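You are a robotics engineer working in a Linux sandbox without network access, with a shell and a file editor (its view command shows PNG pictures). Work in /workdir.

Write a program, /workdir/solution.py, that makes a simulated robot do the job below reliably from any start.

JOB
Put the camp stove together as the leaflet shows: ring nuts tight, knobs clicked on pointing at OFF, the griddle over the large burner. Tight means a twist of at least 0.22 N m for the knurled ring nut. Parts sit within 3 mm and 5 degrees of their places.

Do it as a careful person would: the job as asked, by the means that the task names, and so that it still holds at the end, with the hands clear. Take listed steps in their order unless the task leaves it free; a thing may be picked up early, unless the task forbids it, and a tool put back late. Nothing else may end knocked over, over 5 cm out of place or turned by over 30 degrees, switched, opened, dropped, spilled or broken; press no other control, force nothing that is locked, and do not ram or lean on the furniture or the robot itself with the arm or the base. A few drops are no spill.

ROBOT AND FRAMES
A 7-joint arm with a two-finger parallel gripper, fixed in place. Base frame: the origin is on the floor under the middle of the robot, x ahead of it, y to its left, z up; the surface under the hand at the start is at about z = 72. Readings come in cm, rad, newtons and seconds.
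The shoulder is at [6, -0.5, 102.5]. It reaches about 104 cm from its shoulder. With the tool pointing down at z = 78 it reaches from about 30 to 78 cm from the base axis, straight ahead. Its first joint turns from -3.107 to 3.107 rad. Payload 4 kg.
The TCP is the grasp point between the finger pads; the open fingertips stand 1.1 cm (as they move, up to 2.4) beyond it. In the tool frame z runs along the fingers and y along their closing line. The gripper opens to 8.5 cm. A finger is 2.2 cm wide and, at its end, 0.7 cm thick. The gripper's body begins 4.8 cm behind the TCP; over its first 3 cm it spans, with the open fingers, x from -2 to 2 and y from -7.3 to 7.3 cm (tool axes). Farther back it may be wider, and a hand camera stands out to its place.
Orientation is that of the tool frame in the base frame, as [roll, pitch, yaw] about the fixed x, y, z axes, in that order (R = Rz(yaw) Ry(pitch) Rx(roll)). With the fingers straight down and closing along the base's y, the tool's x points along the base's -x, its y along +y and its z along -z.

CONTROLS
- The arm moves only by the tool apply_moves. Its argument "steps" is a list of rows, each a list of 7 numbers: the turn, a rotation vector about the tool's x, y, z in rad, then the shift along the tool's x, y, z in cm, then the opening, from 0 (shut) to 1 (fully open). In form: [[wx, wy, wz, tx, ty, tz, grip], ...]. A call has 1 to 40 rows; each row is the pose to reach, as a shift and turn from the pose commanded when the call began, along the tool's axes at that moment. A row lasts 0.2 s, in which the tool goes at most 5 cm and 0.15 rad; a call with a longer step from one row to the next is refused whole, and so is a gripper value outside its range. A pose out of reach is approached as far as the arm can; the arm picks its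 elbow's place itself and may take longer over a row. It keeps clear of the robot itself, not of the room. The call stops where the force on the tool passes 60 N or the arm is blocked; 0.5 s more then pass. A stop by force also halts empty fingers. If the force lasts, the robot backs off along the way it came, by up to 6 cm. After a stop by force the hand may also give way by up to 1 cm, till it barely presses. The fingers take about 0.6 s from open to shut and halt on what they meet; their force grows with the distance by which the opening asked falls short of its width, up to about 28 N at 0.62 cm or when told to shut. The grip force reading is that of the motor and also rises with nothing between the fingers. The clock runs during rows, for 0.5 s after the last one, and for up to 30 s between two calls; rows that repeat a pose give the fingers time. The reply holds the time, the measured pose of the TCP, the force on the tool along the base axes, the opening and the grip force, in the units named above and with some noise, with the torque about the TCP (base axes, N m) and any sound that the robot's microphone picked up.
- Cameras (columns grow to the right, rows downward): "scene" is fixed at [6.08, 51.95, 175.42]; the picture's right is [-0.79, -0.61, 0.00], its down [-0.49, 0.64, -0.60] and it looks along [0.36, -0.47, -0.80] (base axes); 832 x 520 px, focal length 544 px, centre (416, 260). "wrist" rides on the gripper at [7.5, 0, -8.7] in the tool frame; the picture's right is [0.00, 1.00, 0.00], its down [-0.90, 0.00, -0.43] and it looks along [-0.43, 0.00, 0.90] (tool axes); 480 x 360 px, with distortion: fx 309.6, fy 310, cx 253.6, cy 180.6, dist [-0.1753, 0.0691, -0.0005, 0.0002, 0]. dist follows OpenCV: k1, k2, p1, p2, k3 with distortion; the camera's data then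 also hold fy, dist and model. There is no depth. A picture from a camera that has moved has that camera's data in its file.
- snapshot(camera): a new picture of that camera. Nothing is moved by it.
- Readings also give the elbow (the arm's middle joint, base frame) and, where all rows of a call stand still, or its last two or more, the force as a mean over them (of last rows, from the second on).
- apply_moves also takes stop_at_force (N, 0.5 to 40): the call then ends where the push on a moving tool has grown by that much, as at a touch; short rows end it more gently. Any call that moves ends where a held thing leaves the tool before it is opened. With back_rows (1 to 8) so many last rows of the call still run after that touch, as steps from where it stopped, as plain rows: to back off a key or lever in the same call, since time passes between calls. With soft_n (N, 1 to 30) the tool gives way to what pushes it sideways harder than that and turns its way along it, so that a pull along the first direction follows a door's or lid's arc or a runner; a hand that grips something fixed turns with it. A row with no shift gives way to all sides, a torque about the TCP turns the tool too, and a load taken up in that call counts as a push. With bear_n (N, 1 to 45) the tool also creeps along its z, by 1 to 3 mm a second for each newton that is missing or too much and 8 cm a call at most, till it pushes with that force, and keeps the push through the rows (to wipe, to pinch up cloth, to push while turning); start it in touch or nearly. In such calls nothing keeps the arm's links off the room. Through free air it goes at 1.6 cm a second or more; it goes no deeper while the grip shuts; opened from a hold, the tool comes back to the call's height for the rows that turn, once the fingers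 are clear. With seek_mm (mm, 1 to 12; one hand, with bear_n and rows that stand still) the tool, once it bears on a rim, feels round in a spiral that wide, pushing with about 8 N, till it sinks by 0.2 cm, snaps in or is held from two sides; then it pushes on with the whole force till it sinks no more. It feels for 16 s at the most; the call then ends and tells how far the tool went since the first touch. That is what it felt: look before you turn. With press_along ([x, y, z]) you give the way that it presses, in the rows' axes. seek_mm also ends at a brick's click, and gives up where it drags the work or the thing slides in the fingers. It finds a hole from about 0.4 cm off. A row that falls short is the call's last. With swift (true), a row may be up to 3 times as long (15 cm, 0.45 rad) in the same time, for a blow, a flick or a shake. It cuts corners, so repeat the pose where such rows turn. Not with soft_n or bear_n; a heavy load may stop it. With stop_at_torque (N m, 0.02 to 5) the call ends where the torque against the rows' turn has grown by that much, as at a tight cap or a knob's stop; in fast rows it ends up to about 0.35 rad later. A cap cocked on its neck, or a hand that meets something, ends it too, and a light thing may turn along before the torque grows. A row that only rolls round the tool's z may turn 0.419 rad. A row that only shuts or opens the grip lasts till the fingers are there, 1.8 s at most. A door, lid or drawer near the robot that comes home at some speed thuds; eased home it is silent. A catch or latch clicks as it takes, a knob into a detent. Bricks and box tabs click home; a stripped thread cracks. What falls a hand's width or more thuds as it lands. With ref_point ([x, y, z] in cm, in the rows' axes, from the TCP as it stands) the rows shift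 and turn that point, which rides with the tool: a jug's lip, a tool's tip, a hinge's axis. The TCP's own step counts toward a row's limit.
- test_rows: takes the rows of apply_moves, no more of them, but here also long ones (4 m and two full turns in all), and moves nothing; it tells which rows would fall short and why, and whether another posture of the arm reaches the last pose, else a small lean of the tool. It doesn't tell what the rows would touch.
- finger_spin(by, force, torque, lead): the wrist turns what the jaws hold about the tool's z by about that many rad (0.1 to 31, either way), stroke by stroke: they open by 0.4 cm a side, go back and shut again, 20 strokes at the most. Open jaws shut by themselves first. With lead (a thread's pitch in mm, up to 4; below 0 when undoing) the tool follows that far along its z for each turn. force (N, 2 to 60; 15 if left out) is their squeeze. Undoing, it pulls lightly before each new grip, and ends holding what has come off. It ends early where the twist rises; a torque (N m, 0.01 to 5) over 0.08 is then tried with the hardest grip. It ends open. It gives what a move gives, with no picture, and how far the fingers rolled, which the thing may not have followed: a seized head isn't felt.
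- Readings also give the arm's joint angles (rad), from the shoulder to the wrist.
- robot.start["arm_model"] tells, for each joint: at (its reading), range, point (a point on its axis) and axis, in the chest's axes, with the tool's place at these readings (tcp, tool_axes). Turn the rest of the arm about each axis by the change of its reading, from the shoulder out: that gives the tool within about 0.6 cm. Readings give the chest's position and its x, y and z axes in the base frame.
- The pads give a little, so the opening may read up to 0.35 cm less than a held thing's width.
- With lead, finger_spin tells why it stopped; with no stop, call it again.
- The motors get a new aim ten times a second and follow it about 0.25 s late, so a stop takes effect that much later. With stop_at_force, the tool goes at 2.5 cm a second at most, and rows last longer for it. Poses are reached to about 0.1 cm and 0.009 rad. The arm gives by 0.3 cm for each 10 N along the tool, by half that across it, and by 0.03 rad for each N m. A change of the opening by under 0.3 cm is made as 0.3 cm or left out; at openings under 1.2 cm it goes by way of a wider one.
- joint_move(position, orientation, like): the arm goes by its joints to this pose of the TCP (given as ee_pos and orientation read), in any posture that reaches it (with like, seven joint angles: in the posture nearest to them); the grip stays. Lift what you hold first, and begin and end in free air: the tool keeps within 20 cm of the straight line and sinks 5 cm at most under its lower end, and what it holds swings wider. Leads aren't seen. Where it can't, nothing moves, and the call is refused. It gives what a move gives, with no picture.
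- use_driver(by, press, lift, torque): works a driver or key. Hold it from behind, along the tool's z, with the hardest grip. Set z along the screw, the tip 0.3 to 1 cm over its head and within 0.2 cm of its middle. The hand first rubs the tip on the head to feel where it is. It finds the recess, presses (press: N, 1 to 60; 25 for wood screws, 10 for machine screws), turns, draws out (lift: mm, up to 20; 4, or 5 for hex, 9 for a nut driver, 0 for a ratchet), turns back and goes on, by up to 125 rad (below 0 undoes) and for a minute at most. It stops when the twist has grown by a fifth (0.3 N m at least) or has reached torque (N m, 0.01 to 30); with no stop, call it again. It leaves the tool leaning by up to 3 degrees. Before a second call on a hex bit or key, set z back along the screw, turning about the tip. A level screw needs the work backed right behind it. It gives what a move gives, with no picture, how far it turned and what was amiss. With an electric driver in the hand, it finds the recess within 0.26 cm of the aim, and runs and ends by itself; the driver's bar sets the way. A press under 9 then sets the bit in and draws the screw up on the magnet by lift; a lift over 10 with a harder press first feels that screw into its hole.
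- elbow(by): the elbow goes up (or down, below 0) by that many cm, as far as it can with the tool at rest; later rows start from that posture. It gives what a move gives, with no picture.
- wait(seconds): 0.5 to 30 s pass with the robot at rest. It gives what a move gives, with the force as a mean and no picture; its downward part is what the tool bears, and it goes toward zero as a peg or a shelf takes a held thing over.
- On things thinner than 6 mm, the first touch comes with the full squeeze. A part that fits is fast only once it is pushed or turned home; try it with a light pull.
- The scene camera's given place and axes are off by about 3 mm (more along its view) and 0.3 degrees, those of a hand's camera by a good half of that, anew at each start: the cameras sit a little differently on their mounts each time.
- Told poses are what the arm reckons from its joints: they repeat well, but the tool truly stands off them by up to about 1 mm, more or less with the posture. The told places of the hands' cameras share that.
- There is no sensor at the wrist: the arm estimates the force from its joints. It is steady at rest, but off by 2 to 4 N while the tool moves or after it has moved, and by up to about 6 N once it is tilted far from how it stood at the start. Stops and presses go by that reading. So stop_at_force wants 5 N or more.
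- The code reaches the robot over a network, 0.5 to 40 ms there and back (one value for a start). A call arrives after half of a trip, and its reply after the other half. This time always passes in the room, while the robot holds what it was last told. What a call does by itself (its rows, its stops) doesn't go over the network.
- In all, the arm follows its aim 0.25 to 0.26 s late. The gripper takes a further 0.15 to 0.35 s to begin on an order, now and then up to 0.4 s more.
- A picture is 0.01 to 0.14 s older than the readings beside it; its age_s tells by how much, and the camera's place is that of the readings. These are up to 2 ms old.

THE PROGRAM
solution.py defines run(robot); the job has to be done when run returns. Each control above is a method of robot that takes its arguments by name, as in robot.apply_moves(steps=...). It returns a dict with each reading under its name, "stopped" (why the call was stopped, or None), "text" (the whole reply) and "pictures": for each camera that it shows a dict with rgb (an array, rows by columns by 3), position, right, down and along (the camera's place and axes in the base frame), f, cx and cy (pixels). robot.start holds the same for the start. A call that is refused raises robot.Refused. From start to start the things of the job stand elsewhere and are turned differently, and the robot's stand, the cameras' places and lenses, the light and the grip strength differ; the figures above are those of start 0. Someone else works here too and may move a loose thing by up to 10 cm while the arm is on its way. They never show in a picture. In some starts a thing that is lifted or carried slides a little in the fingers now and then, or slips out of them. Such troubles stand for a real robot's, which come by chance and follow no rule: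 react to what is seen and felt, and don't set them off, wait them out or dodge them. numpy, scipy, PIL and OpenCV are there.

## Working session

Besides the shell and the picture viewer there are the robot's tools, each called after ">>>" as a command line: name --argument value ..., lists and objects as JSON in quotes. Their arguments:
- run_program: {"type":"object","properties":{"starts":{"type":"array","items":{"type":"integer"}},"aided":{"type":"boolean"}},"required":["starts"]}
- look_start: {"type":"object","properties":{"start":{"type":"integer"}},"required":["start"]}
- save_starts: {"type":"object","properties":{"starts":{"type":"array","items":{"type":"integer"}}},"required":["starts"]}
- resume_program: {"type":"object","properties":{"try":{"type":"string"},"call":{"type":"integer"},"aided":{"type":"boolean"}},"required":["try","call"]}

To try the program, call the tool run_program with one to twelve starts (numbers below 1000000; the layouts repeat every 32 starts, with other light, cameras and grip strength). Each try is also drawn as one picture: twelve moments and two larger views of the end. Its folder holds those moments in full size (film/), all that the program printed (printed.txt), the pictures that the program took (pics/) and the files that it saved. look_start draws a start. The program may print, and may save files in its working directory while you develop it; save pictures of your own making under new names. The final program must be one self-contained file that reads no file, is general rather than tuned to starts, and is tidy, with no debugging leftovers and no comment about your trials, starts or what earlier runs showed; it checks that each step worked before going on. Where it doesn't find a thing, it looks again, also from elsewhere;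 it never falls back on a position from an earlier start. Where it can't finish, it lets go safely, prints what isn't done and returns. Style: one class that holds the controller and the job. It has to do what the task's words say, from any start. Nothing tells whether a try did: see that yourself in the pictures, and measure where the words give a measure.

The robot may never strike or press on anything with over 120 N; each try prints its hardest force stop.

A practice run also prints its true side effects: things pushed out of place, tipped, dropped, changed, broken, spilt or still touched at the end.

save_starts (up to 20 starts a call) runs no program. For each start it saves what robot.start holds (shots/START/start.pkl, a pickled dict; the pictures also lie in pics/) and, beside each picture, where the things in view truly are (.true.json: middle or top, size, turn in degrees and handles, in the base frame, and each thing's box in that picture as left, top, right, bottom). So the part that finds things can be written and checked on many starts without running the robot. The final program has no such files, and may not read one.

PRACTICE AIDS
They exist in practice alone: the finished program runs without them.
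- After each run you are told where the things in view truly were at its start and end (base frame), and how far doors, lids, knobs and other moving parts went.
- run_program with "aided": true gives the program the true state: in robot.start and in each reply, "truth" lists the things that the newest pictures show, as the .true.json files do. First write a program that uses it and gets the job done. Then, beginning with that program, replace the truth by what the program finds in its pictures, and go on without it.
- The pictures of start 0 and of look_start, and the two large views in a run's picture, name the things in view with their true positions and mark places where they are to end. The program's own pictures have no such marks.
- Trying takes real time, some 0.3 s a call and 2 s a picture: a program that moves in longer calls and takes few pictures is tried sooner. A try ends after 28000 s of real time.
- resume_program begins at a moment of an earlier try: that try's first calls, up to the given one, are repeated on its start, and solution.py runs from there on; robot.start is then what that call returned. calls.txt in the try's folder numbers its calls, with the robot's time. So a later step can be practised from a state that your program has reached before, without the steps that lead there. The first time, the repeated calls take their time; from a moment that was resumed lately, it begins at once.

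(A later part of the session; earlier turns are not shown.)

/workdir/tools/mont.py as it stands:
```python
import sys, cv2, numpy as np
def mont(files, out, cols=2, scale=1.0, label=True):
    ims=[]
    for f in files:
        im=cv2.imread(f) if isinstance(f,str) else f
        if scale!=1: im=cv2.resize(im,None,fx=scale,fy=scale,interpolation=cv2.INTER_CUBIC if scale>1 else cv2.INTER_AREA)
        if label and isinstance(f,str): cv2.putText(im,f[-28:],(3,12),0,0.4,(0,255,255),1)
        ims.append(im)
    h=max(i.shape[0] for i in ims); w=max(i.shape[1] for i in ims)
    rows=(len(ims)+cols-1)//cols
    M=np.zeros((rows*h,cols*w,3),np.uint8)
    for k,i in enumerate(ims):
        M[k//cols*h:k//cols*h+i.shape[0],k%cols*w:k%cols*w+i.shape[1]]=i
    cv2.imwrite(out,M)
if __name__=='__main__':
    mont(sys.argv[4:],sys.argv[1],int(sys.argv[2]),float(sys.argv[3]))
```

```bash
cd /workdir && ls src tools && cat src/10_geometry.py src/20_outlines.py src/25_hand.py
```

```text
src:
10_geometry.py
20_outlines.py
25_hand.py
30_vision.py
35_fixtures.py

tools:
base.py
cal1.py
ex1.py
ex2.py
ex3.py
ex4.py
ex5.py
ex6.py
geo.py
h.py
handbox.py
lay.py
meas1.py
meas2.py
meas3.py
mont.py
t1.py
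t2.py
t3.py
t4.py
t5.py
t6.py
t7.py
t8.py
"""Assembles the camp stove in the order of its leaflet.

Lengths are in cm and angles in rad. Poses are 4 x 4 matrices; a part's origin is the middle of its
underside. The stove's origin is the middle of its deck, x toward the small burner, y to the back.
"""
import math
from types import SimpleNamespace

import cv2
import numpy as np
from scipy import ndimage
from scipy.spatial.transform import Rotation

PI = math.pi
UP = np.array([0.0, 0.0, 1.0])
TABLE_Z = 72.0


# ------------------------------------------------------------------ poses

def shift(x=0.0, y=0.0, z=0.0):
    pose = np.eye(4)
    pose[:3, 3] = x, y, z
    return pose


def turn(x=0.0, y=0.0, z=0.0):
    pose = np.eye(4)
    pose[:3, :3] = cv2.Rodrigues(np.array([x, y, z], float))[0]
    return pose


def nudge(step):
    return shift(*step[:3]) @ turn(*step[3:])


def standing(x, y, z, yaw=0.0):
    return shift(x, y, z) @ turn(z=yaw)


def inverse(pose):
    return np.linalg.inv(pose)


def carry(pose, points):
    return points @ pose[:3, :3].T + pose[:3, 3]


def wrap(angle, period=2 * PI):
    return (angle + period / 2) % period - period / 2


def yaw_of(pose):
    return math.atan2(pose[1, 0] - pose[0, 1], pose[0, 0] + pose[1, 1])


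def tilt_of(pose):
    return math.acos(min(1.0, pose[2, 2]))


def rotvec_of(pose):
    return Rotation.from_matrix(pose[:3, :3]).as_rotvec()


def apart(a, b):
    """Distance of two poses as seen from above."""
    return float(np.hypot(*(a[:2, 3] - b[:2, 3])))


def corners(x0, x1, y0, y1, z0, z1):
    return np.array([(x, y, z) for x in (x0, x1) for y in (y0, y1) for z in (z0, z1)], float)


# ------------------------------------------------------------------ outlines
# An outline has one row for each edge point: its place, the edge's direction, and a direction
# that must face the camera for the point to be seen.

def circle(radius, z, side='all', at=(0.0, 0.0)):
    """A level circle, seen all round or only on its 'near' or its 'far' side."""
    count = int(np.clip(18 * radius, 16, 64))
    angle = np.arange(count) * 2 * PI / count
    out = np.c_[np.cos(angle), np.sin(angle), np.zeros(count)]
    facing = {'all': 0 * out + UP, 'near': out, 'far': -out}[side]
    return np.c_[out * radius + (*at, z), np.cross(UP, out), facing]


def line(start, end, facing=UP, spacing=0.5):
    start, end = np.array(start, float), np.array(end, float)
    length = np.linalg.norm(end - start)
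    count = max(2, round(length / spacing))
    share = (np.arange(count)[:, None] + 1) / (count + 1)
    return np.c_[start + share * (end - start), np.tile([*(end - start) / length, *facing], (count, 1))]


def polygon(points, spacing=0.5):
    return np.vstack([line(a, b, UP, spacing) for a, b in zip(points, points[1:] + points[:1])])


def rectangle(x0, x1, y0, y1, z, spacing=0.5):
    return polygon([(x0, y0, z), (x1, y0, z), (x1, y1, z), (x0, y1, z)], spacing)


def block_outline(half_x, half_y, bottom, top, spacing):
    """The silhouette of a block: top edges on the far sides, bottom edges on the near ones."""
    edges = []
    for out, reach, half in (((1, 0), half_x, half_y), ((-1, 0), half_x, half_y),
                             ((0, 1), half_y, half_x), ((0, -1), half_y, half_x)):
        out = np.array([*out, 0.0])
        along = np.cross(UP, out) * half
        for z, facing in ((top, -out), (bottom, out)):
            middle = out * reach + UP * z
            edges.append(line(middle - along, middle + along, facing, spacing))
    return np.vstack(edges)


def placed(pose, outline):
    axes = pose[:3, :3].T
    return np.c_[carry(pose, outline[:, :3]), outline[:, 3:6] @ axes, outline[:, 6:] @ axes]


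def repeated(outline, times):
    return np.vstack([placed(turn(z=2 * PI * k / times), outline) for k in range(times)])


def shield_outline(length):
    half, corner = length / 2, 1.2
    edges = [line((corner - half, y, 10), (half - corner, y, 10)) for y in (-0.11, 0.11)]
    for x in (-half, half):
        for side in (-1, 1):
            y = 0.11 * side
            edges.append(line((x, y, 2.5), (x, y, 10 - corner), (0, -side, 0)))
    return np.vstack(edges)


def kind_of(name, colour, radius, height, circles, patch, marks=None, symmetry=0):
    """Describes a round part.

    patch is the inner radius and the height of its coloured face; marks show its yaw, and repeat
    symmetry times in a turn.
    """
    rounds = np.vstack([circle(*c) for c in circles])
    marks = None if marks is None else repeated(marks, symmetry)
    return SimpleNamespace(
        name=name, family=name.split()[-1], colour=colour, radius=radius, height=height,
        patch=patch, face=circle((radius + patch[0]) / 2, patch[1])[:, :3], rounds=rounds,
        marks=marks, symmetry=symmetry, outline=rounds if marks is None else np.vstack([rounds, marks]))


def cup_kind(size, r):
    return kind_of(f'{size} burner cup', 'silver', r, 2.5,
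                   [(r, 2.5), (r - 0.25, 2.5), (r - 0.43, 1.7, 'far')], (0.0, 2.3))


def ring_kind(size, r):
    return kind_of(f'{size} flame ring', 'brass', r, 1.5,
                   [(r, 1.5), (r - 0.66, 1.5), (r, 0.6, 'near')], (r - 0.7, 1.3))


def top_kind(size, r):
    return kind_of(f'{size} burner top', 'dark', r, 1.3, [(r, 1.17, 'far'), (r, 0.5, 'near')], (0.0, 0.9))


def shield_kind(size, length):
    return SimpleNamespace(name=f'{size} wind shield', family='shield', radius=length / 2, height=10.0,
                           symmetry=2, outline=shield_outline(length))


BOWL = kind_of('drip bowl', 'silver', 4.4, 1.4, [(4.4, 1.4), (4.13, 1.4), (1.16, 0.28)], (1.2, 1.0))
NUT = kind_of('ring nut', 'brass', 1.7, 1.1, [(1.7, 1.1), (1.27, 1.1), (1.7, 0.0, 'near')], (1.05, 0.9))
CUPS = cup_kind('large', 2.6), cup_kind('small', 1.9)
RINGS = ring_kind('large', 2.6), ring_kind('small', 1.9)
TOPS = top_kind('large', 2.7), top_kind('small', 2.0)
SUPPORT = kind_of('pan support', 'dark', 5.2, 6.6,
                  [(5.2, 1.55, 'far'), (4.47, 1.55, 'near'), (5.2, 0.0, 'near'), (4.47, 0.0, 'far')],
                  (4.4, 0.8), rectangle(3.1, 5.15, -0.225, 0.225, 6.6, 0.25), 4)
KNOB = kind_of('knob', 'red', 1.6, 2.17, [(1.39, 2.04, 'far'), (1.6, 0.0, 'near')], (0.4, 1.1),
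               polygon([(1.2, 0, 2.17), (-0.12, 0.4, 2.17), (-0.12, -0.4, 2.17)], 0.15), 1)
GRIDDLE = kind_of('griddle', 'dark', 5.7, 3.6, [(5.7, 1.0, 'far'), (5.7, 0.0, 'near')], (0.0, 0.5),
                  rectangle(4.98, 5.38, -1.1, 1.1, 3.6, 0.2), 2)
SHORT_SHIELD, LONG_SHIELD = shield_kind('short', 11.0), shield_kind('long', 25.0)
CONTRASTS = {'brass': (1, 0, -1), 'red': (1, -1, 0), 'silver': (-1, 0, 1), 'dark': (-0.5, -0.5, 0)}
ROUND_KINDS = [BOWL, NUT, *CUPS, *RINGS, *TOPS, SUPPORT, KNOB, GRIDDLE]

DECK_Z = TABLE_Z + 5.0
POSTS = (-7.2, 1.5), (7.2, 1.5)
SPINDLES = (-4.0, -7.7), (4.0, -7.7)
STOVE_BODY = block_outline(14.95, 9.95, -4.9, -0.1, 1.0)
STOVE_POSTS = np.vstack([circle(0.6, 2.9, at=at) for at in POSTS])
STOVE_WASHERS = np.vstack([circle(0.7, 0.3, at=at) for at in SPINDLES])
STOVE_ARROWS = np.vstack([polygon([(x, -5.5, 0), (x + 0.35, -4.54, 0), (x - 0.35, -4.54, 0)], 0.2)
                          for x, _ in SPINDLES])


RACK_BLOCK = block_outline(14.1, 3.6, 0.0, 2.2, 1.0)
RACK_SLOTS = ((SHORT_SHIELD, shift(-7.35, -2.0, 1.0)), (SHORT_SHIELD, shift(7.35, -2.0, 1.0)),
              (LONG_SHIELD, shift(0.0, 2.2, 1.0)))

LEAFLET_BOARD = shift(z=0.2) @ turn(x=math.radians(60.5))
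LEAFLET = placed(LEAFLET_BOARD, rectangle(-20.8, 20.8, 0.0, 30.3, 0.0, 1.0))


# ------------------------------------------------------------------ the hand

FULL_OPENING = 8.5
CAMERA_IN_HAND = np.array([7.5, 0.0, -8.7])
CAMERA_SLANT = math.atan2(0.43, 0.90)


def fingertip(width):
    """How far the fingertips stand beyond the TCP at an opening."""
    return math.sqrt(5.5 ** 2 - ((width - 1.3) / 2) ** 2) - 3.09


def finger_hulls(width):
    """Convex pieces of both fingers, in the tool frame."""
    tip, gap = fingertip(width), width / 2
    pad = np.vstack([corners(-1.1, 1.1, gap, gap + 0.75, tip - 0.1, tip),
                     corners(-1.1, 1.1, gap, gap + 1.45, tip - 4.0, tip - 3.8)])
    knuckle = np.vstack([corners(-1.4, 1.4, gap + 0.3, gap + 1.7, tip - 4.0, tip - 3.8),
                         corners(-2.0, 2.0, gap + 0.1, gap + 3.0, tip - 6.2, tip - 5.0)])
    link = np.vstack([corners(-2.0, 2.0, gap + 0.1, gap + 3.0, tip - 6.2, tip - 5.0),
                      corners(-2.0, 2.0, 0.6, 6.3 + 0.12 * width, -7.8, -6.5)])
    return [hull * (1, side, 1) for side in (-1, 1) for hull in (pad, knuckle, link)]
```

```bash
cd /workdir && cat src/30_vision.py src/35_fixtures.py
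```

```text
# ------------------------------------------------------------------ vision

def make_view(picture, mount):
    """A picture with its camera; mount corrects the told place of the camera."""
    told = shift(*picture['position'])
    u, _, vt = np.linalg.svd(np.array([picture['right'], picture['down'], picture['along']], float).T)
    told[:3, :3] = u @ vt
    rgb = cv2.GaussianBlur(np.asarray(picture['rgb'], np.float32), (0, 0), 0.7)
    clear = np.zeros(rgb.shape[:2], np.float32)
    clear[3:-3, 3:-3] = 1
    return SimpleNamespace(
        rgb=rgb, tone=np.sqrt(rgb / rgb.mean()), clear=clear, fields={}, told=told, pose=told @ mount,
        focal=np.array([picture['f'], picture.get('fy', picture['f'])]),
        centre=np.array([picture['cx'], picture['cy']]) - 0.5, lens=picture.get('dist', (0.0,) * 5))


def project(view, points):
    local = (points - view.pose[:3, 3]) @ view.pose[:3, :3]
    depth = np.maximum(local[..., 2], 0.3 * np.hypot(local[..., 0], local[..., 1]) + 1e-6)
    x, y = local[..., 0] / depth, local[..., 1] / depth
    k1, k2, p1, p2, k3 = view.lens
    r2 = x * x + y * y
    gain = 1 + r2 * (k1 + r2 * (k2 + r2 * k3))
    return np.stack([x * gain + 2 * p1 * x * y + p2 * (r2 + 2 * x * x),
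                     y * gain + 2 * p2 * x * y + p1 * (r2 + 2 * y * y)], -1) * view.focal + view.centre


def sample(image, pixels, method=cv2.INTER_LINEAR):
    """Image values at the given pixels; zero outside the picture."""
    grid = np.ascontiguousarray(pixels if pixels.ndim == 3 else pixels[None], np.float32)
    return cv2.remap(image, grid, None, method).reshape(pixels.shape[:-1] + image.shape[2:])


def blank_out(view, points, grow=5):
    """Marks the part of a view that a convex body hides."""
    hull = cv2.convexHull(project(view, points).round().astype(np.int32))
    cv2.fillConvexPoly(view.clear, hull, 0)
    cv2.polylines(view.clear, [hull], True, 0, grow)


def level_grid(middle, half, cell, z):
    steps = np.arange(-half, half, cell)
    x, y = np.meshgrid(middle[0] + steps, middle[1] + steps)
    return np.stack([x, y, np.full_like(x, z)], -1)


def edge_field(tone, faint=0.012):
    """Edge directions as doubled angles, of nearly unit length wherever an edge is distinct."""
    dx, dy = (cv2.Sobel(tone, cv2.CV_32F, *order, scale=0.125) for order in ((1, 0), (0, 1)))
    xx, yy, xy = (dx * dx).mean(2), (dy * dy).mean(2), (dx * dy).mean(2)
    return np.dstack([xx - yy, 2 * xy]) / (xx + yy + faint ** 2)[..., None]


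def image_edges(view, points, directions):
    """The pixels of edge points and the normals of the edges in the picture."""
    pixels = project(view, points)
    along = project(view, points + 0.02 * directions) - pixels
    along /= np.linalg.norm(along, axis=-1, keepdims=True) + 1e-9
    return pixels, np.stack([along[..., 1], -along[..., 0]], -1)


def ranked(views, outline, poses, blur=1.0):
    """The poses, sorted by how well the outline agrees with the edges in the views."""
    poses = np.asarray(poses)
    axes = poses[:, :3, :3].transpose(0, 2, 1)
    points, directions, facing = (outline[:, k:k + 3] @ axes for k in (0, 3, 6))
    points += poses[:, None, :3, 3]
    score = np.zeros(len(poses))
    for view in views:
        if blur not in view.fields:
            view.fields[blur] = cv2.GaussianBlur(edge_field(view.tone) * view.clear[..., None], (0, 0), blur)
        pixels, normal = image_edges(view, points, directions)
        field = sample(view.fields[blur], pixels)
        nx, ny = normal[..., 0], normal[..., 1]
        seen = ((view.pose[:3, 3] - points) * facing).sum(-1) > 0
        score += ((field[..., 0] * (nx * nx - ny * ny) + field[..., 1] * 2 * nx * ny) * seen).sum(1)
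    return poses[np.argsort(-score)]


def poses_around(pose, *spans):
    """A grid of poses; each span is (axis from 0 to 5, half width, step) in the pose's own axes."""
    steps = [np.linspace(-half, half, 2 * round(half / step) + 1) for _, half, step in spans]
    grid = np.zeros((math.prod(map(len, steps)), 6))
    grid[:, [span[0] for span in spans]] = np.stack(np.meshgrid(*steps), -1).reshape(len(grid), -1)
    moves = np.tile(np.eye(4), (len(grid), 1, 1))
    moves[:, :3, :3] = Rotation.from_rotvec(grid[:, 3:]).as_matrix()
    moves[:, :3, 3] = grid[:, :3]
    return pose @ moves


def match_edges(view, outline, reach):
    """For the visible points of a placed outline: how far off the picture's edge is, in pixels."""
    points = outline[:, :3]
    pixels, normal = image_edges(view, points, outline[:, 3:6])
    facing = ((view.pose[:3, 3] - points) * outline[:, 6:]).sum(1) > 0
    seen = facing & (sample(view.clear, pixels) > 0.99)
    if not seen.any():
        return None
    points, pixels, normal = points[seen], pixels[seen], normal[seen]
    offsets = np.arange(-reach - 0.75, reach + 0.76, 0.25)
    across = pixels[:, None] + offsets[:, None] * normal[:, None]
    along = (normal[:, ::-1] * (1, -1))[:, None]
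    strips = [sample(view.tone, across + k * along, cv2.INTER_CUBIC) for k in (-1, 0, 1)]
    profile = sum(strips) / 3
    slope = np.sqrt(((profile[:, 4:] - profile[:, :-4]) ** 2).mean(2))
    askew = ((strips[2] - strips[0])[:, 3:-3] ** 2).mean(2)
    left, middle, right, offsets = slope[:, :-2], slope[:, 1:-1], slope[:, 2:], offsets[3:-3]
    peaks = np.where((middle >= left) & (middle > right), middle * np.exp(-(offsets / reach) ** 2), 0)
    pick = np.arange(len(points)), peaks.argmax(1)
    left, middle, right = left[pick], middle[pick], right[pick]
    gap = offsets[pick[1]] + 0.125 * np.clip((left - right) / np.minimum(left - 2 * middle + right, -1e-9), -1, 1)
    pull = np.stack([((project(view, points + 0.01 * axis) - pixels) * normal).sum(1) / 0.01
                     for axis in np.eye(3)], 1)
    return SimpleNamespace(points=points, gap=gap, pull=pull, facing=facing.sum(),
                           trust=(peaks[pick] > 0) * middle ** 2 / (middle ** 2 + askew[pick] + 0.012 ** 2))


def leverage(match, frame):
    """How the matched points move across their edges when they are nudged along a frame's axes."""
    axes = frame[:3, :3]
    return np.c_[match.pull @ axes, np.cross(match.points - frame[:3, 3], match.pull) @ axes]


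def fit(views, outline, pose, spread, reach=3.0, mount_spread=(0,) * 6):
    """Fits an outline to the edges in the views.

    spread gives the doubt about the pose along and about its own axes; mount_spread frees the
    camera's mount in the same way. Returns the pose, the share of the visible outline that lies
    on edges (match), the share of the outline that is visible (seen) and the mount's correction.
    """
    spread = np.array([*spread, *mount_spread], float)
    total, mount = np.zeros(12), np.eye(4)
    views = [SimpleNamespace(**vars(view)) for view in views]
    for width in (reach, reach, (reach + 1.5) / 2, 1.5, 1.5, 1.5, 1.5):
        edges = placed(pose, outline)
        found = [(view, match) for view in views for match in [match_edges(view, edges, width)] if match]
        if not found:
            return SimpleNamespace(pose=pose, match=0.0, seen=0.0, mount=mount)
        rows = np.vstack([np.c_[leverage(match, pose), -leverage(match, view.pose)] for view, match in found])
        rows *= spread
        gap, trust = (np.concatenate([getattr(match, key) for _, match in found]) for key in ('gap', 'trust'))
        step = np.zeros(12)
        for _ in range(3):
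            weight = trust / (1 + ((gap - rows @ step) / (0.35 * width)) ** 2)
            step = np.linalg.solve((rows.T * weight) @ rows + np.eye(12), (rows.T * weight) @ gap - total)
        total += step
        pose, remount = pose @ nudge(step[:6] * spread[:6]), nudge(step[6:] * spread[6:])
        mount = mount @ remount
        for view in views:
            view.pose = view.pose @ remount
    return SimpleNamespace(pose=pose, match=float(np.mean(trust / (1 + (gap / 0.9) ** 4))), mount=mount,
                           seen=len(gap) / sum(match.facing for _, match in found))


def colours_at(view, points):
    pixels = project(view, points)
    return sample(view.rgb, pixels)[sample(view.clear, pixels) > 0.99] + 1


def looks_like(view, kind, pose):
    """Whether a part at the pose has its kind's colour, and plain table round it."""
    face = colours_at(view, carry(pose, kind.face))
    rim = placed(pose, circle(kind.radius + 1.5, 0.0, 'far'))
    behind = ((view.pose[:3, 3] - rim[:, :3]) * rim[:, 6:]).sum(1) > 0
    around = colours_at(view, rim[:, :3] + behind[:, None] * UP * kind.patch[1])
    if min(len(face), len(around)) < 6:
        return False
    pale = around[around.sum(1) >= np.median(around.sum(1))]
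    table = np.median(pale, axis=0)
    if np.mean(np.abs(np.log(pale / table)).max(1) < 0.12) < 0.6 or not table[0] > 1.02 * table[2]:
        return False
    red, green, blue = np.median(face, axis=0) / table
    if green < 0.65 * red:
        return kind.colour == 'red'
    if blue < 0.75 * red:
        return kind.colour == 'brass'
    return blue > red and {'dark': green < 0.8, 'silver': green > 0.66}.get(kind.colour, False)


def colour_peaks(view, kind, middle, half, cell):
    """Places on the table where a patch of the kind's size and colour stands out."""
    inner, height = kind.patch
    grid = level_grid(middle, half, cell, TABLE_Z + height)
    pixels = project(view, grid)
    clear = (sample(view.clear, pixels) > 0.99).astype(np.float32)
    channel = np.log(sample(view.rgb, pixels) + 8) @ np.float32(CONTRASTS[kind.colour]) * clear
    size = math.ceil((kind.radius + 1.5) / cell)
    radius = np.hypot(*np.mgrid[-size:size + 1, -size:size + 1]) * cell
    face = (radius >= inner) & (radius <= kind.radius)
    around = ~face & (np.abs(radius - kind.radius) > 0.4) & (radius < kind.radius + 1.5)
    cover, means = 1.0, []
    for zone in (face, around):
        zone = np.float32(zone / zone.sum())
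        share = cv2.filter2D(clear, -1, zone)
        means.append(cv2.filter2D(channel, -1, zone) / (share + 1e-6))
        cover = np.minimum(cover, share)
    score = (means[0] - means[1]) * (cover > 0.45)
    peaks = (score == ndimage.maximum_filter(score, size)) & (score > 0.05)
    return grid[peaks][np.argsort(-score[peaks])[:14], :2]


def refine_part(views, kind, pose, slack=0.9):
    """Fits a part that stands upright near the pose, and finds its yaw if it has one."""
    pose = ranked(views, kind.rounds, poses_around(pose, (0, slack, 0.15), (1, slack, 0.15)))[0]
    found = fit(views, kind.rounds, pose, (1, 1, 0, 0, 0, 0), 2.0)
    if kind.symmetry and found.match > 0.4:
        pose = ranked(views, kind.marks, poses_around(found.pose, (5, PI / kind.symmetry, 0.03)))[0]
        found.pose = fit(views, kind.outline, pose, (1, 1, 0, 0, 0, 0.3), 2.0).pose
    return found


def spot_parts(view, kinds):
    """The round parts that may be standing on the table in a view; a place may get several kinds."""
    eye, gaze = view.pose[:3, 3], view.pose[:3, 2]
    distance = (eye[2] - TABLE_Z) / max(-gaze[2], 0.5)
    parts = []
    for kind in kinds:
        for x, y in colour_peaks(view, kind, eye + gaze * distance, min(distance, 60.0), 0.3):
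            if looks_like(view, kind, shift(x, y, TABLE_Z)):
                found = refine_part([view], kind, shift(x, y, TABLE_Z))
                if found.match > 0.45 and found.seen > 0.7 and looks_like(view, kind, found.pose):
                    parts.append(SimpleNamespace(kind=kind, pose=found.pose, match=found.match, seen=found.seen))
    return parts


def make_mosaic(views, z=TABLE_Z + 3, cell=0.5):
    """The logarithm of the colours round the robot as seen from above, the steepest view counting most."""
    grid = level_grid((36.0, 0.0), 100.0, cell, z)
    total, weights = 0.0, 0.0
    for view in views:
        pixels, rays = project(view, grid), view.pose[:3, 3] - grid
        weight = (sample(view.clear, pixels) > 0.99) * (rays[..., 2] / np.linalg.norm(rays, axis=2)) ** 8
        total, weights = total + np.log(sample(view.rgb, pixels) + 8) * weight[..., None], weights + weight
    colour = np.float32(total / (weights[..., None] + 1e-12))
    green, known = colour @ np.float32([-2, 1, 1]), weights > 0
    return SimpleNamespace(grid=grid, cell=cell, colour=colour, known=known, green=green - np.median(green[known]))


def box_distance(points, pose, half):
    """Signed distance of points from a box about a pose; with two half sizes, as seen from above."""
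    beyond = np.abs(carry(inverse(pose), points)[..., :len(half)]) - half
    return np.linalg.norm(np.maximum(beyond, 0), axis=-1) + np.minimum(beyond.max(-1), 0)


def find_patch(mosaic, channel, half):
    """The pose on the table, good to half a turn, of the rectangle that stands out most in a channel."""
    offsets = level_grid((0, 0), math.ceil(np.hypot(*half) + 4), mosaic.cell, 0.0)
    best = -np.inf, None
    for yaw in np.arange(0, PI, PI / 24):
        distance = box_distance(offsets, turn(z=yaw), half)
        patch, around = distance < 0, (distance > 0.5) & (distance < 4)
        kernel = np.float32(patch / patch.sum() - 0.6 * around / around.sum())
        score = cv2.filter2D(np.float32(channel * mosaic.known), -1, kernel, borderType=cv2.BORDER_CONSTANT)
        if score.max() > best[0]:
            best = score.max(), standing(*mosaic.grid.reshape(-1, 3)[score.argmax(), :2], TABLE_Z, yaw)
    return best[1]


def find_table(mosaic, stove):
    """The table's convex outline, from the colour that surrounds the stove, and that colour's greenness."""
    distance = box_distance(mosaic.grid, stove, (15, 10))
    around = mosaic.known & (distance > 3) & (distance < 14)
    light = mosaic.colour.mean(2)
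    around &= light > np.median(light[around])
    offset = mosaic.colour - np.median(mosaic.colour[around], axis=0)
    alike = mosaic.known & (np.ptp(offset, axis=2) < 0.08) & (np.abs(offset[..., 1]) < 0.35)
    labels, _ = ndimage.label(ndimage.binary_opening(alike, iterations=3))
    touching = np.bincount(labels[around], minlength=labels.max() + 1) > 40
    touching[0] = False
    hull = cv2.convexHull(np.float32(mosaic.grid[touching[labels], :2]))
    return hull, float(np.median(mosaic.green[around]))


def inside(hull, points):
    """How far points lie inside a convex outline."""
    corner = hull[:, 0].astype(float)
    side = np.roll(corner, -1, axis=0) - corner
    inward = side[:, ::-1] * (-1, 1) / np.linalg.norm(side, axis=1, keepdims=True)
    return (points[..., :2] @ inward.T - (corner * inward).sum(1)).min(-1)


def lock_on(views, outline, guesses, slack, slack_yaw):
    """Fits a big standing thing that lies within the slack of one of the guessed poses."""
    coarse = (0, slack[0], 0.7), (1, slack[1], 0.5), (5, slack_yaw, 0.035)
    fine = (0, 0.6, 0.3), (1, 0.4, 0.2), (5, 0.03, 0.015)
    results = []
    for guess in guesses:
        tried = []
        for pose in ranked(views, outline[::max(1, len(outline) // 110)], poses_around(guess, *coarse), 2.0)[:300]:
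            if len(tried) < 4 and all(apart(pose, other) > 1.2 for other in tried):
                tried.append(pose)
                pose = ranked(views, outline, poses_around(pose, *fine))[0]
                results.append(fit(views, outline, pose, (1, 1, 0, 0, 0, 0.1)))
    return max(results, key=lambda found: found.match * math.sqrt(found.seen))


def both_ways(pose):
    return [pose, pose @ turn(z=PI)]


def facing_views(views, pose, count=3):
    """The views that have the pose nearest to their middle."""
    def off_centre(view):
        ray = pose[:3, 3] - view.pose[:3, 3]
        return -(ray @ view.pose[:3, 2]) / np.linalg.norm(ray)
    return sorted(views, key=off_centre)[:count]
```

```bash
cd /workdir && cat tools/h.py tools/t5.py tools/t6.py tools/base.py tools/ex6.py
```

```text
import sys, glob, pickle, json, time
sys.path.insert(0,'/workdir/tools')
exec(''.join(open(f).read() for f in sorted(glob.glob('/workdir/src/[0-8]*.py'))))
from mont import mont
np.set_printoptions(precision=2,suppress=True,linewidth=170)
def rec(run,n): return pickle.load(open(glob.glob(f'{run}/v_{n:03d}_*.pkl')[0],'rb'))
def loadv(run,n,mount=np.eye(4)):
    r=rec(run,n); v=make_view(r['pic'],mount); v.r=r; v.raw=r['pic']['rgb']
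    v.tool=shift(*r['p']); v.tool[:3,:3]=r['R']
    if 'dist' in r['pic']:
        for h in finger_hulls(r['width']): blank_out(v,carry(v.tool,h))
    return v
def truth(s): return json.load(open(f'/workdir/shots/{s%32}/pics/000_scene.true.json'))['things']
def show(v,items=(),scale=2,mask=False,texts=()):
    im=cv2.resize(v.raw[...,::-1],None,fx=scale,fy=scale,interpolation=cv2.INTER_CUBIC)
    if mask:
        m=cv2.resize(v.clear,None,fx=scale,fy=scale)<.5; im[m,0]=200
    for o in items:
        vis=((v.pose[:3,3]-o[:,:3])*o[:,6:]).sum(1)>0
        for u in (project(v,o[vis,:3])+.5)*scale-.5:
            if np.all(np.abs(u)<1e4): cv2.circle(im,(int(u[0]*16),int(u[1]*16)),12,(255,0,255),-1,cv2.LINE_AA,4)
    for p,t in texts:
        u=project(v,p)*scale; cv2.putText(im,t,(int(u[0]),int(u[1])),0,.45,(0,255,255),1)
    return im
exec(open('tools/h.py').read())
ims=[]
for s in map(int,sys.argv[1:]):
    run=f'runs/009_start{s}'; t0=time.time()
    vs=[loadv(run,n) for n in range(1,8)]; sc=loadv(run,8)
    m=make_mosaic(vs)
    g=find_patch(m,m.green,(15,10))@shift(z=5)
    SO=np.vstack([STOVE_BODY,STOVE_POSTS,STOVE_WASHERS,STOVE_ARROWS])
    st=lock_on(facing_views(vs,g),SO,both_ways(g),(2,2),.12)
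    alt=lock_on(facing_views(vs,g),SO,[st.pose@turn(z=PI)],(2,2),.12)
    T=truth(s); tc=carry(st.pose,np.array([0,.6,0]))
    hull,green=find_table(m,st.pose)
    depth=inside(hull,m.grid); free=m.known&(box_distance(m.grid,st.pose,(15,10))>1.5)
    g=find_patch(m,np.clip(green-m.green,-.05,.4)*(free&(depth>1)),(14,4))
    RO=np.vstack([RACK_BLOCK]+[placed(p,k.outline) for k,p in RACK_SLOTS])
    rk=lock_on(facing_views(vs,g),RO,both_ways(g),(3,4),.2)
    ra=lock_on(facing_views(vs,g),RO,[rk.pose@turn(z=PI)],(1,1),.04)
    L=[t for t in T if 'long' in t['name']][0]
    g=find_patch(m,np.clip(m.green-green,0,.15)*(free&(depth>-12)&(np.hypot(m.grid[...,0]-6,m.grid[...,1])>30)),(21,7))
    if g[:2,1]@(g[:2,3]-(6,0))<0: g=g@turn(z=PI)
    g=g@shift(y=-6)
    lf=lock_on(facing_views(vs,g)+[sc],LEAFLET,[g],(6,7),.25)
    best=max(((f.match,w,l,f) for w in (41,41.5,42,42.5,43) for l in (29,29.7,30.4,31) for f in [fit(facing_views(vs,g)+[sc],placed(LEAFLET_BOARD,rectangle(-w/2,w/2,0,l,0,1.)),lf.pose,(1,1,1,.1,0,.1),5)]),key=lambda x:x[0]); lf2=best[3]
    print(s,'stove',tc[:2]-T[0]['centre'][:2],round(math.degrees(wrap(yaw_of(st.pose)-math.radians(T[0]['yaw']))),1),round(st.match,2),round(alt.match,2),
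      '| rack',carry(rk.pose,np.array([0,2.2,0]))[:2]-L['centre'][:2],round(math.degrees(wrap(yaw_of(rk.pose)-math.radians(L['yaw']))),1),round(rk.match,2),round(ra.match,2),
      '| leaf',(inverse(g)@lf.pose)[:2,3],round(lf.match,2),round(lf2.match,2),(inverse(lf.pose)@lf2.pose)[:3,3],np.degrees(rotvec_of(inverse(lf.pose)@lf2.pose))[0].round(1),best[1:3])
    H=polygon([(*h,72.) for h in hull[:,0]],1.)
    ims.append(show(sc,[placed(st.pose,SO),placed(rk.pose,RO),placed(lf.pose,LEAFLET),H],1))
mont(ims,'tmp/a.png',3,.8)
exec(open('tools/h.py').read())
cal={}
for s in map(int,sys.argv[1:]):
    run=f'runs/009_start{s}'; T=truth(s)[0]
    vs=[loadv(run,n) for n in range(9,14)]
    g=standing(*T['centre'][:2],77,math.radians(T['yaw']))@shift(.2,-.6-.15)
    SO=np.vstack([STOVE_POSTS,STOVE_WASHERS,STOVE_ARROWS]); ALL=np.vstack([SO,STOVE_BODY])
    f=fit(vs,ALL,g,(1,1,.1,0,0,.1),6,(.2,.2,.2,.006,.006,.006))
    vs=[loadv(run,n,f.mount) for n in range(9,14)]
    f2=fit(vs,SO,f.pose,(1,1,.1,0,0,.1),2,(.2,.2,.2,.006,.006,.006)); M=f.mount@f2.mount
    vs=[loadv(run,n,M) for n in range(9,14)]
    per=np.array([(inverse(f2.pose)@fit([v],SO,f2.pose,(1,1,0,0,0,.1),2).pose)[:2,3] for v in vs])
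    print(s,'match',round(f.match,2),round(f2.match,2),'mount',M[:3,3],rotvec_of(M)*1000,'2nd',f2.mount[:3,3],'err',carry(f2.pose,np.array([0,.6,0]))-[*T['centre'][:2],77],round(math.degrees(wrap(yaw_of(f2.pose)-math.radians(T['yaw']))),1),'per',np.abs(per).max(0))
    cal[s]=(M,f2.pose)
pickle.dump(cal,open('tmp/cal.pkl','wb'))
import math, pickle, time
import numpy as np, cv2
from scipy.spatial.transform import Rotation as Rot

def Rz(a): return Rot.from_euler('z',a).as_matrix()
def Ry(a): return Rot.from_euler('y',a).as_matrix()
def wrap(a): return (a+math.pi)%(2*math.pi)-math.pi
DOWN=np.diag([1.,-1.,-1.])
AXIS=np.array([6.,0.])
def tool_rot(yaw,tilt=0.):
    "fingers down, camera side toward yaw; tilt leans the tips toward the camera side"
    return Rz(yaw)@Ry(-tilt)@DOWN
def azim(p): return math.atan2(p[1]-AXIS[1],p[0]-AXIS[0])
def split(R):
    z=R[:,2]; ax=np.cross([0,0,-1.],z); n=np.linalg.norm(ax)
    lean=ax/n*math.atan2(n,-z[2]) if n>1e-9 else np.zeros(3)
    R0=Rot.from_rotvec(-lean).as_matrix()@R
    return math.atan2(R0[1,0],R0[0,0]),lean
CAM_P=np.array([7.5,0,-8.7])
class Base:
    def __init__(s,robot):
        s.robot=robot; s.take(robot.start); s.grip=1. ; s.n=0
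    def take(s,r):
        s.r=r
        if 'ee_pos' in r:
            s.p=np.array(r['ee_pos'],float); s.R=Rot.from_euler('xyz',r['orientation']).as_matrix(); s.q=r['joint angles']
        return r
    def row(s,p,R): return [float(v) for v in [*Rot.from_matrix(s.R.T@R).as_rotvec(),*(s.R.T@(p-s.p)),s.grip]]
    def path(s,p,R,step,turn,polar):
        y0,l0=split(s.R); y1,l1=split(R); a0,a1=azim(s.p),azim(p)
        r0,r1=np.linalg.norm(s.p[:2]-AXIS),np.linalg.norm(p[:2]-AXIS)
        if polar:
            k0=s.q[6]+wrap(y0-a0-s.q[6]); k1=wrap(y1-a1); dy=k1-k0+a1-a0
        else: dy=wrap(y1-y0)
        L=math.hypot(max(r0,r1)*(a1-a0),math.hypot(r1-r0,p[2]-s.p[2])) if polar else np.linalg.norm(p-s.p)
        n=max(1,math.ceil(L/step),math.ceil((abs(dy)+np.linalg.norm(l1-l0))/turn))
        out=[]
        for t in np.arange(1,n+1)/n:
            pk=s.p+(p-s.p)*t
            if polar:
                a=a0+(a1-a0)*t; pk[:2]=AXIS+(r0+(r1-r0)*t)*np.array([math.cos(a),math.sin(a)])
            out.append((pk,Rot.from_rotvec(l0+(l1-l0)*t).as_matrix()@tool_rot(y0+dy*t)))
        return out
    def go(s,p=None,R=None,g=None,step=4.5,turn=0.14,hold=0,polar=False,**kw):
        p=s.p if p is None else np.array(p,float); R=s.R if R is None else R
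        if g is not None: s.grip=g
        while True:
            rows=[s.row(*x) for x in s.path(p,R,step,turn,polar)]; rows+=[rows[-1]]*hold
            r=s.take(s.robot.apply_moves(steps=rows[:40],**kw))
            if len(rows)<=40 or r['stopped']: return r
    def travel(s,p,R,z=92):
        p=np.array(p,float)
        if s.p[2]<z-.5: s.go([*s.p[:2],z])
        s.go([*p[:2],max(z,p[2])],R,polar=True)
        r=s.go(p,R)
        e=np.linalg.norm(s.p-p)
        if e>.4: print('short by',e,s.q,r['text'][-300:])
        return r
    def snap(s,name=None,cam='wrist'):
        r=s.robot.snapshot(camera=cam)
        pic=r['pictures'][cam]
        s.n+=1
        rec=dict(pic=pic,p=s.p.copy(),R=s.R.copy(),truth=r.get('truth'),name=name,width=s.r.get('width'))
        pickle.dump(rec,open(f'v_{s.n:03d}_{name}.pkl','wb'))
        cv2.imwrite(f'v_{s.n:03d}_{name}.png',pic['rgb'][...,::-1])
        return r
    def look(s,target,roll,pitch,dist,name=None,z=92):
        "camera axis through target; pitch = angle of the camera axis from straight down"
        R=tool_rot(azim(target)+roll,math.atan2(.4303,.9027)-pitch)
        al=R@np.array([-.4303,0,.9027])
        p=np.array(target)-al*dist-R@CAM_P
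        s.travel(p,R,z)
        return s.snap(name)
    def say(s,tag=''):
        r=s.r
        print(tag,'t',r['time'],'p',r['ee_pos'],'o',r['orientation'],'F',r['ft_force'],'T',r['torque'],'w',r['width'],r['finger_force'],'stop',r['stopped'],{k:v for k,v in r.items() if k not in ('stopped','text','time','ee_pos','orientation','ft_force','torque','width','finger_force','joint angles','elbow','chest position','chest axes','pictures','truth','arm_model',"joints allow a turn about the tool's z of")})
    def err(s,p,R): return np.round((s.p-p)*10,2).tolist(),np.round(Rot.from_matrix(s.R@R.T).as_rotvec()*1000,1).tolist()
    def settle(s,p,R,n=4,tol=.025,log=False):
        for i in range(n):
            if log: print('   settle',s.err(p,R))
            if np.linalg.norm(s.p-p)<tol and Rot.from_matrix(s.R@R.T).magnitude()<.004: break
            s.go(p,R)
def tip(w): return 2.41-5.5+math.sqrt(5.5**2-((w-1.3)/2)**2)
def Rx(a): return Rot.from_euler('x',a).as_matrix()
def run(robot):
    b=Base(robot); b.grip=1.
    t0=time.time()
    a0=azim(b.p)
    b.go([*b.p[:2],113])
    seen={}
    az=np.radians(np.arange(-84,85,28))
    if a0>0: az=az[::-1]
    for a in az:
        R=tool_rot(a,math.radians(25.5+12))
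        cam=np.array([6+40*math.cos(a),40*math.sin(a),126])
        b.go(cam-R@CAM_P,R,polar=True,hold=1); r=b.snap('sweep')
        for x in r['truth']:
            seen[(x['name'],round(x['centre'][0]/2),round(x['centre'][1]/2))]=x
    b.snap('scene','scene')
    print('sweep',b.r['time'],time.time()-t0,[k[0] for k in seen])
    st=[x for x in seen.values() if 'body' in x['name']][0]
    c=np.array([*st['centre'][:2],77.])
    for roll,pitch,d in ((0,0,32),(-1.9,.3,26),(-.6,.45,26),(.6,0,22),(1.9,.3,26)):
        b.look(c,roll,pitch,d,'stove',z=95)
    rng=np.random.default_rng(int(abs(c[0]*1000)))
    th=[x for x in seen.values() if 'body' not in x['name'] and 'shield' not in x['name']]
    th=[th[i] for i in rng.permutation(len(th))[:7]]+[x for x in seen.values() if 'long' in x['name']][:1]
    th.sort(key=lambda x:azim(x['centre']))
    for x in th:
        c=np.array([*x['centre'][:2],x['foot_top_z'][1]+11]); r=np.linalg.norm(c[:2]-AXIS)
        if r>66: c[:2]=AXIS+(c[:2]-AXIS)*66/r
        if r<32: c[:2]=AXIS+(c[:2]-AXIS)*32/r
        if r>60 or azim(c)<-1: c[2]=max(c[2],92)
        R=tool_rot(azim(c)+rng.choice([-1,1])*rng.uniform(1.6 if r>58 else 0,2.4))
        b.travel(c,R,z=95); b.snap('part')
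    print('done',b.r['time'],time.time()-t0)
```

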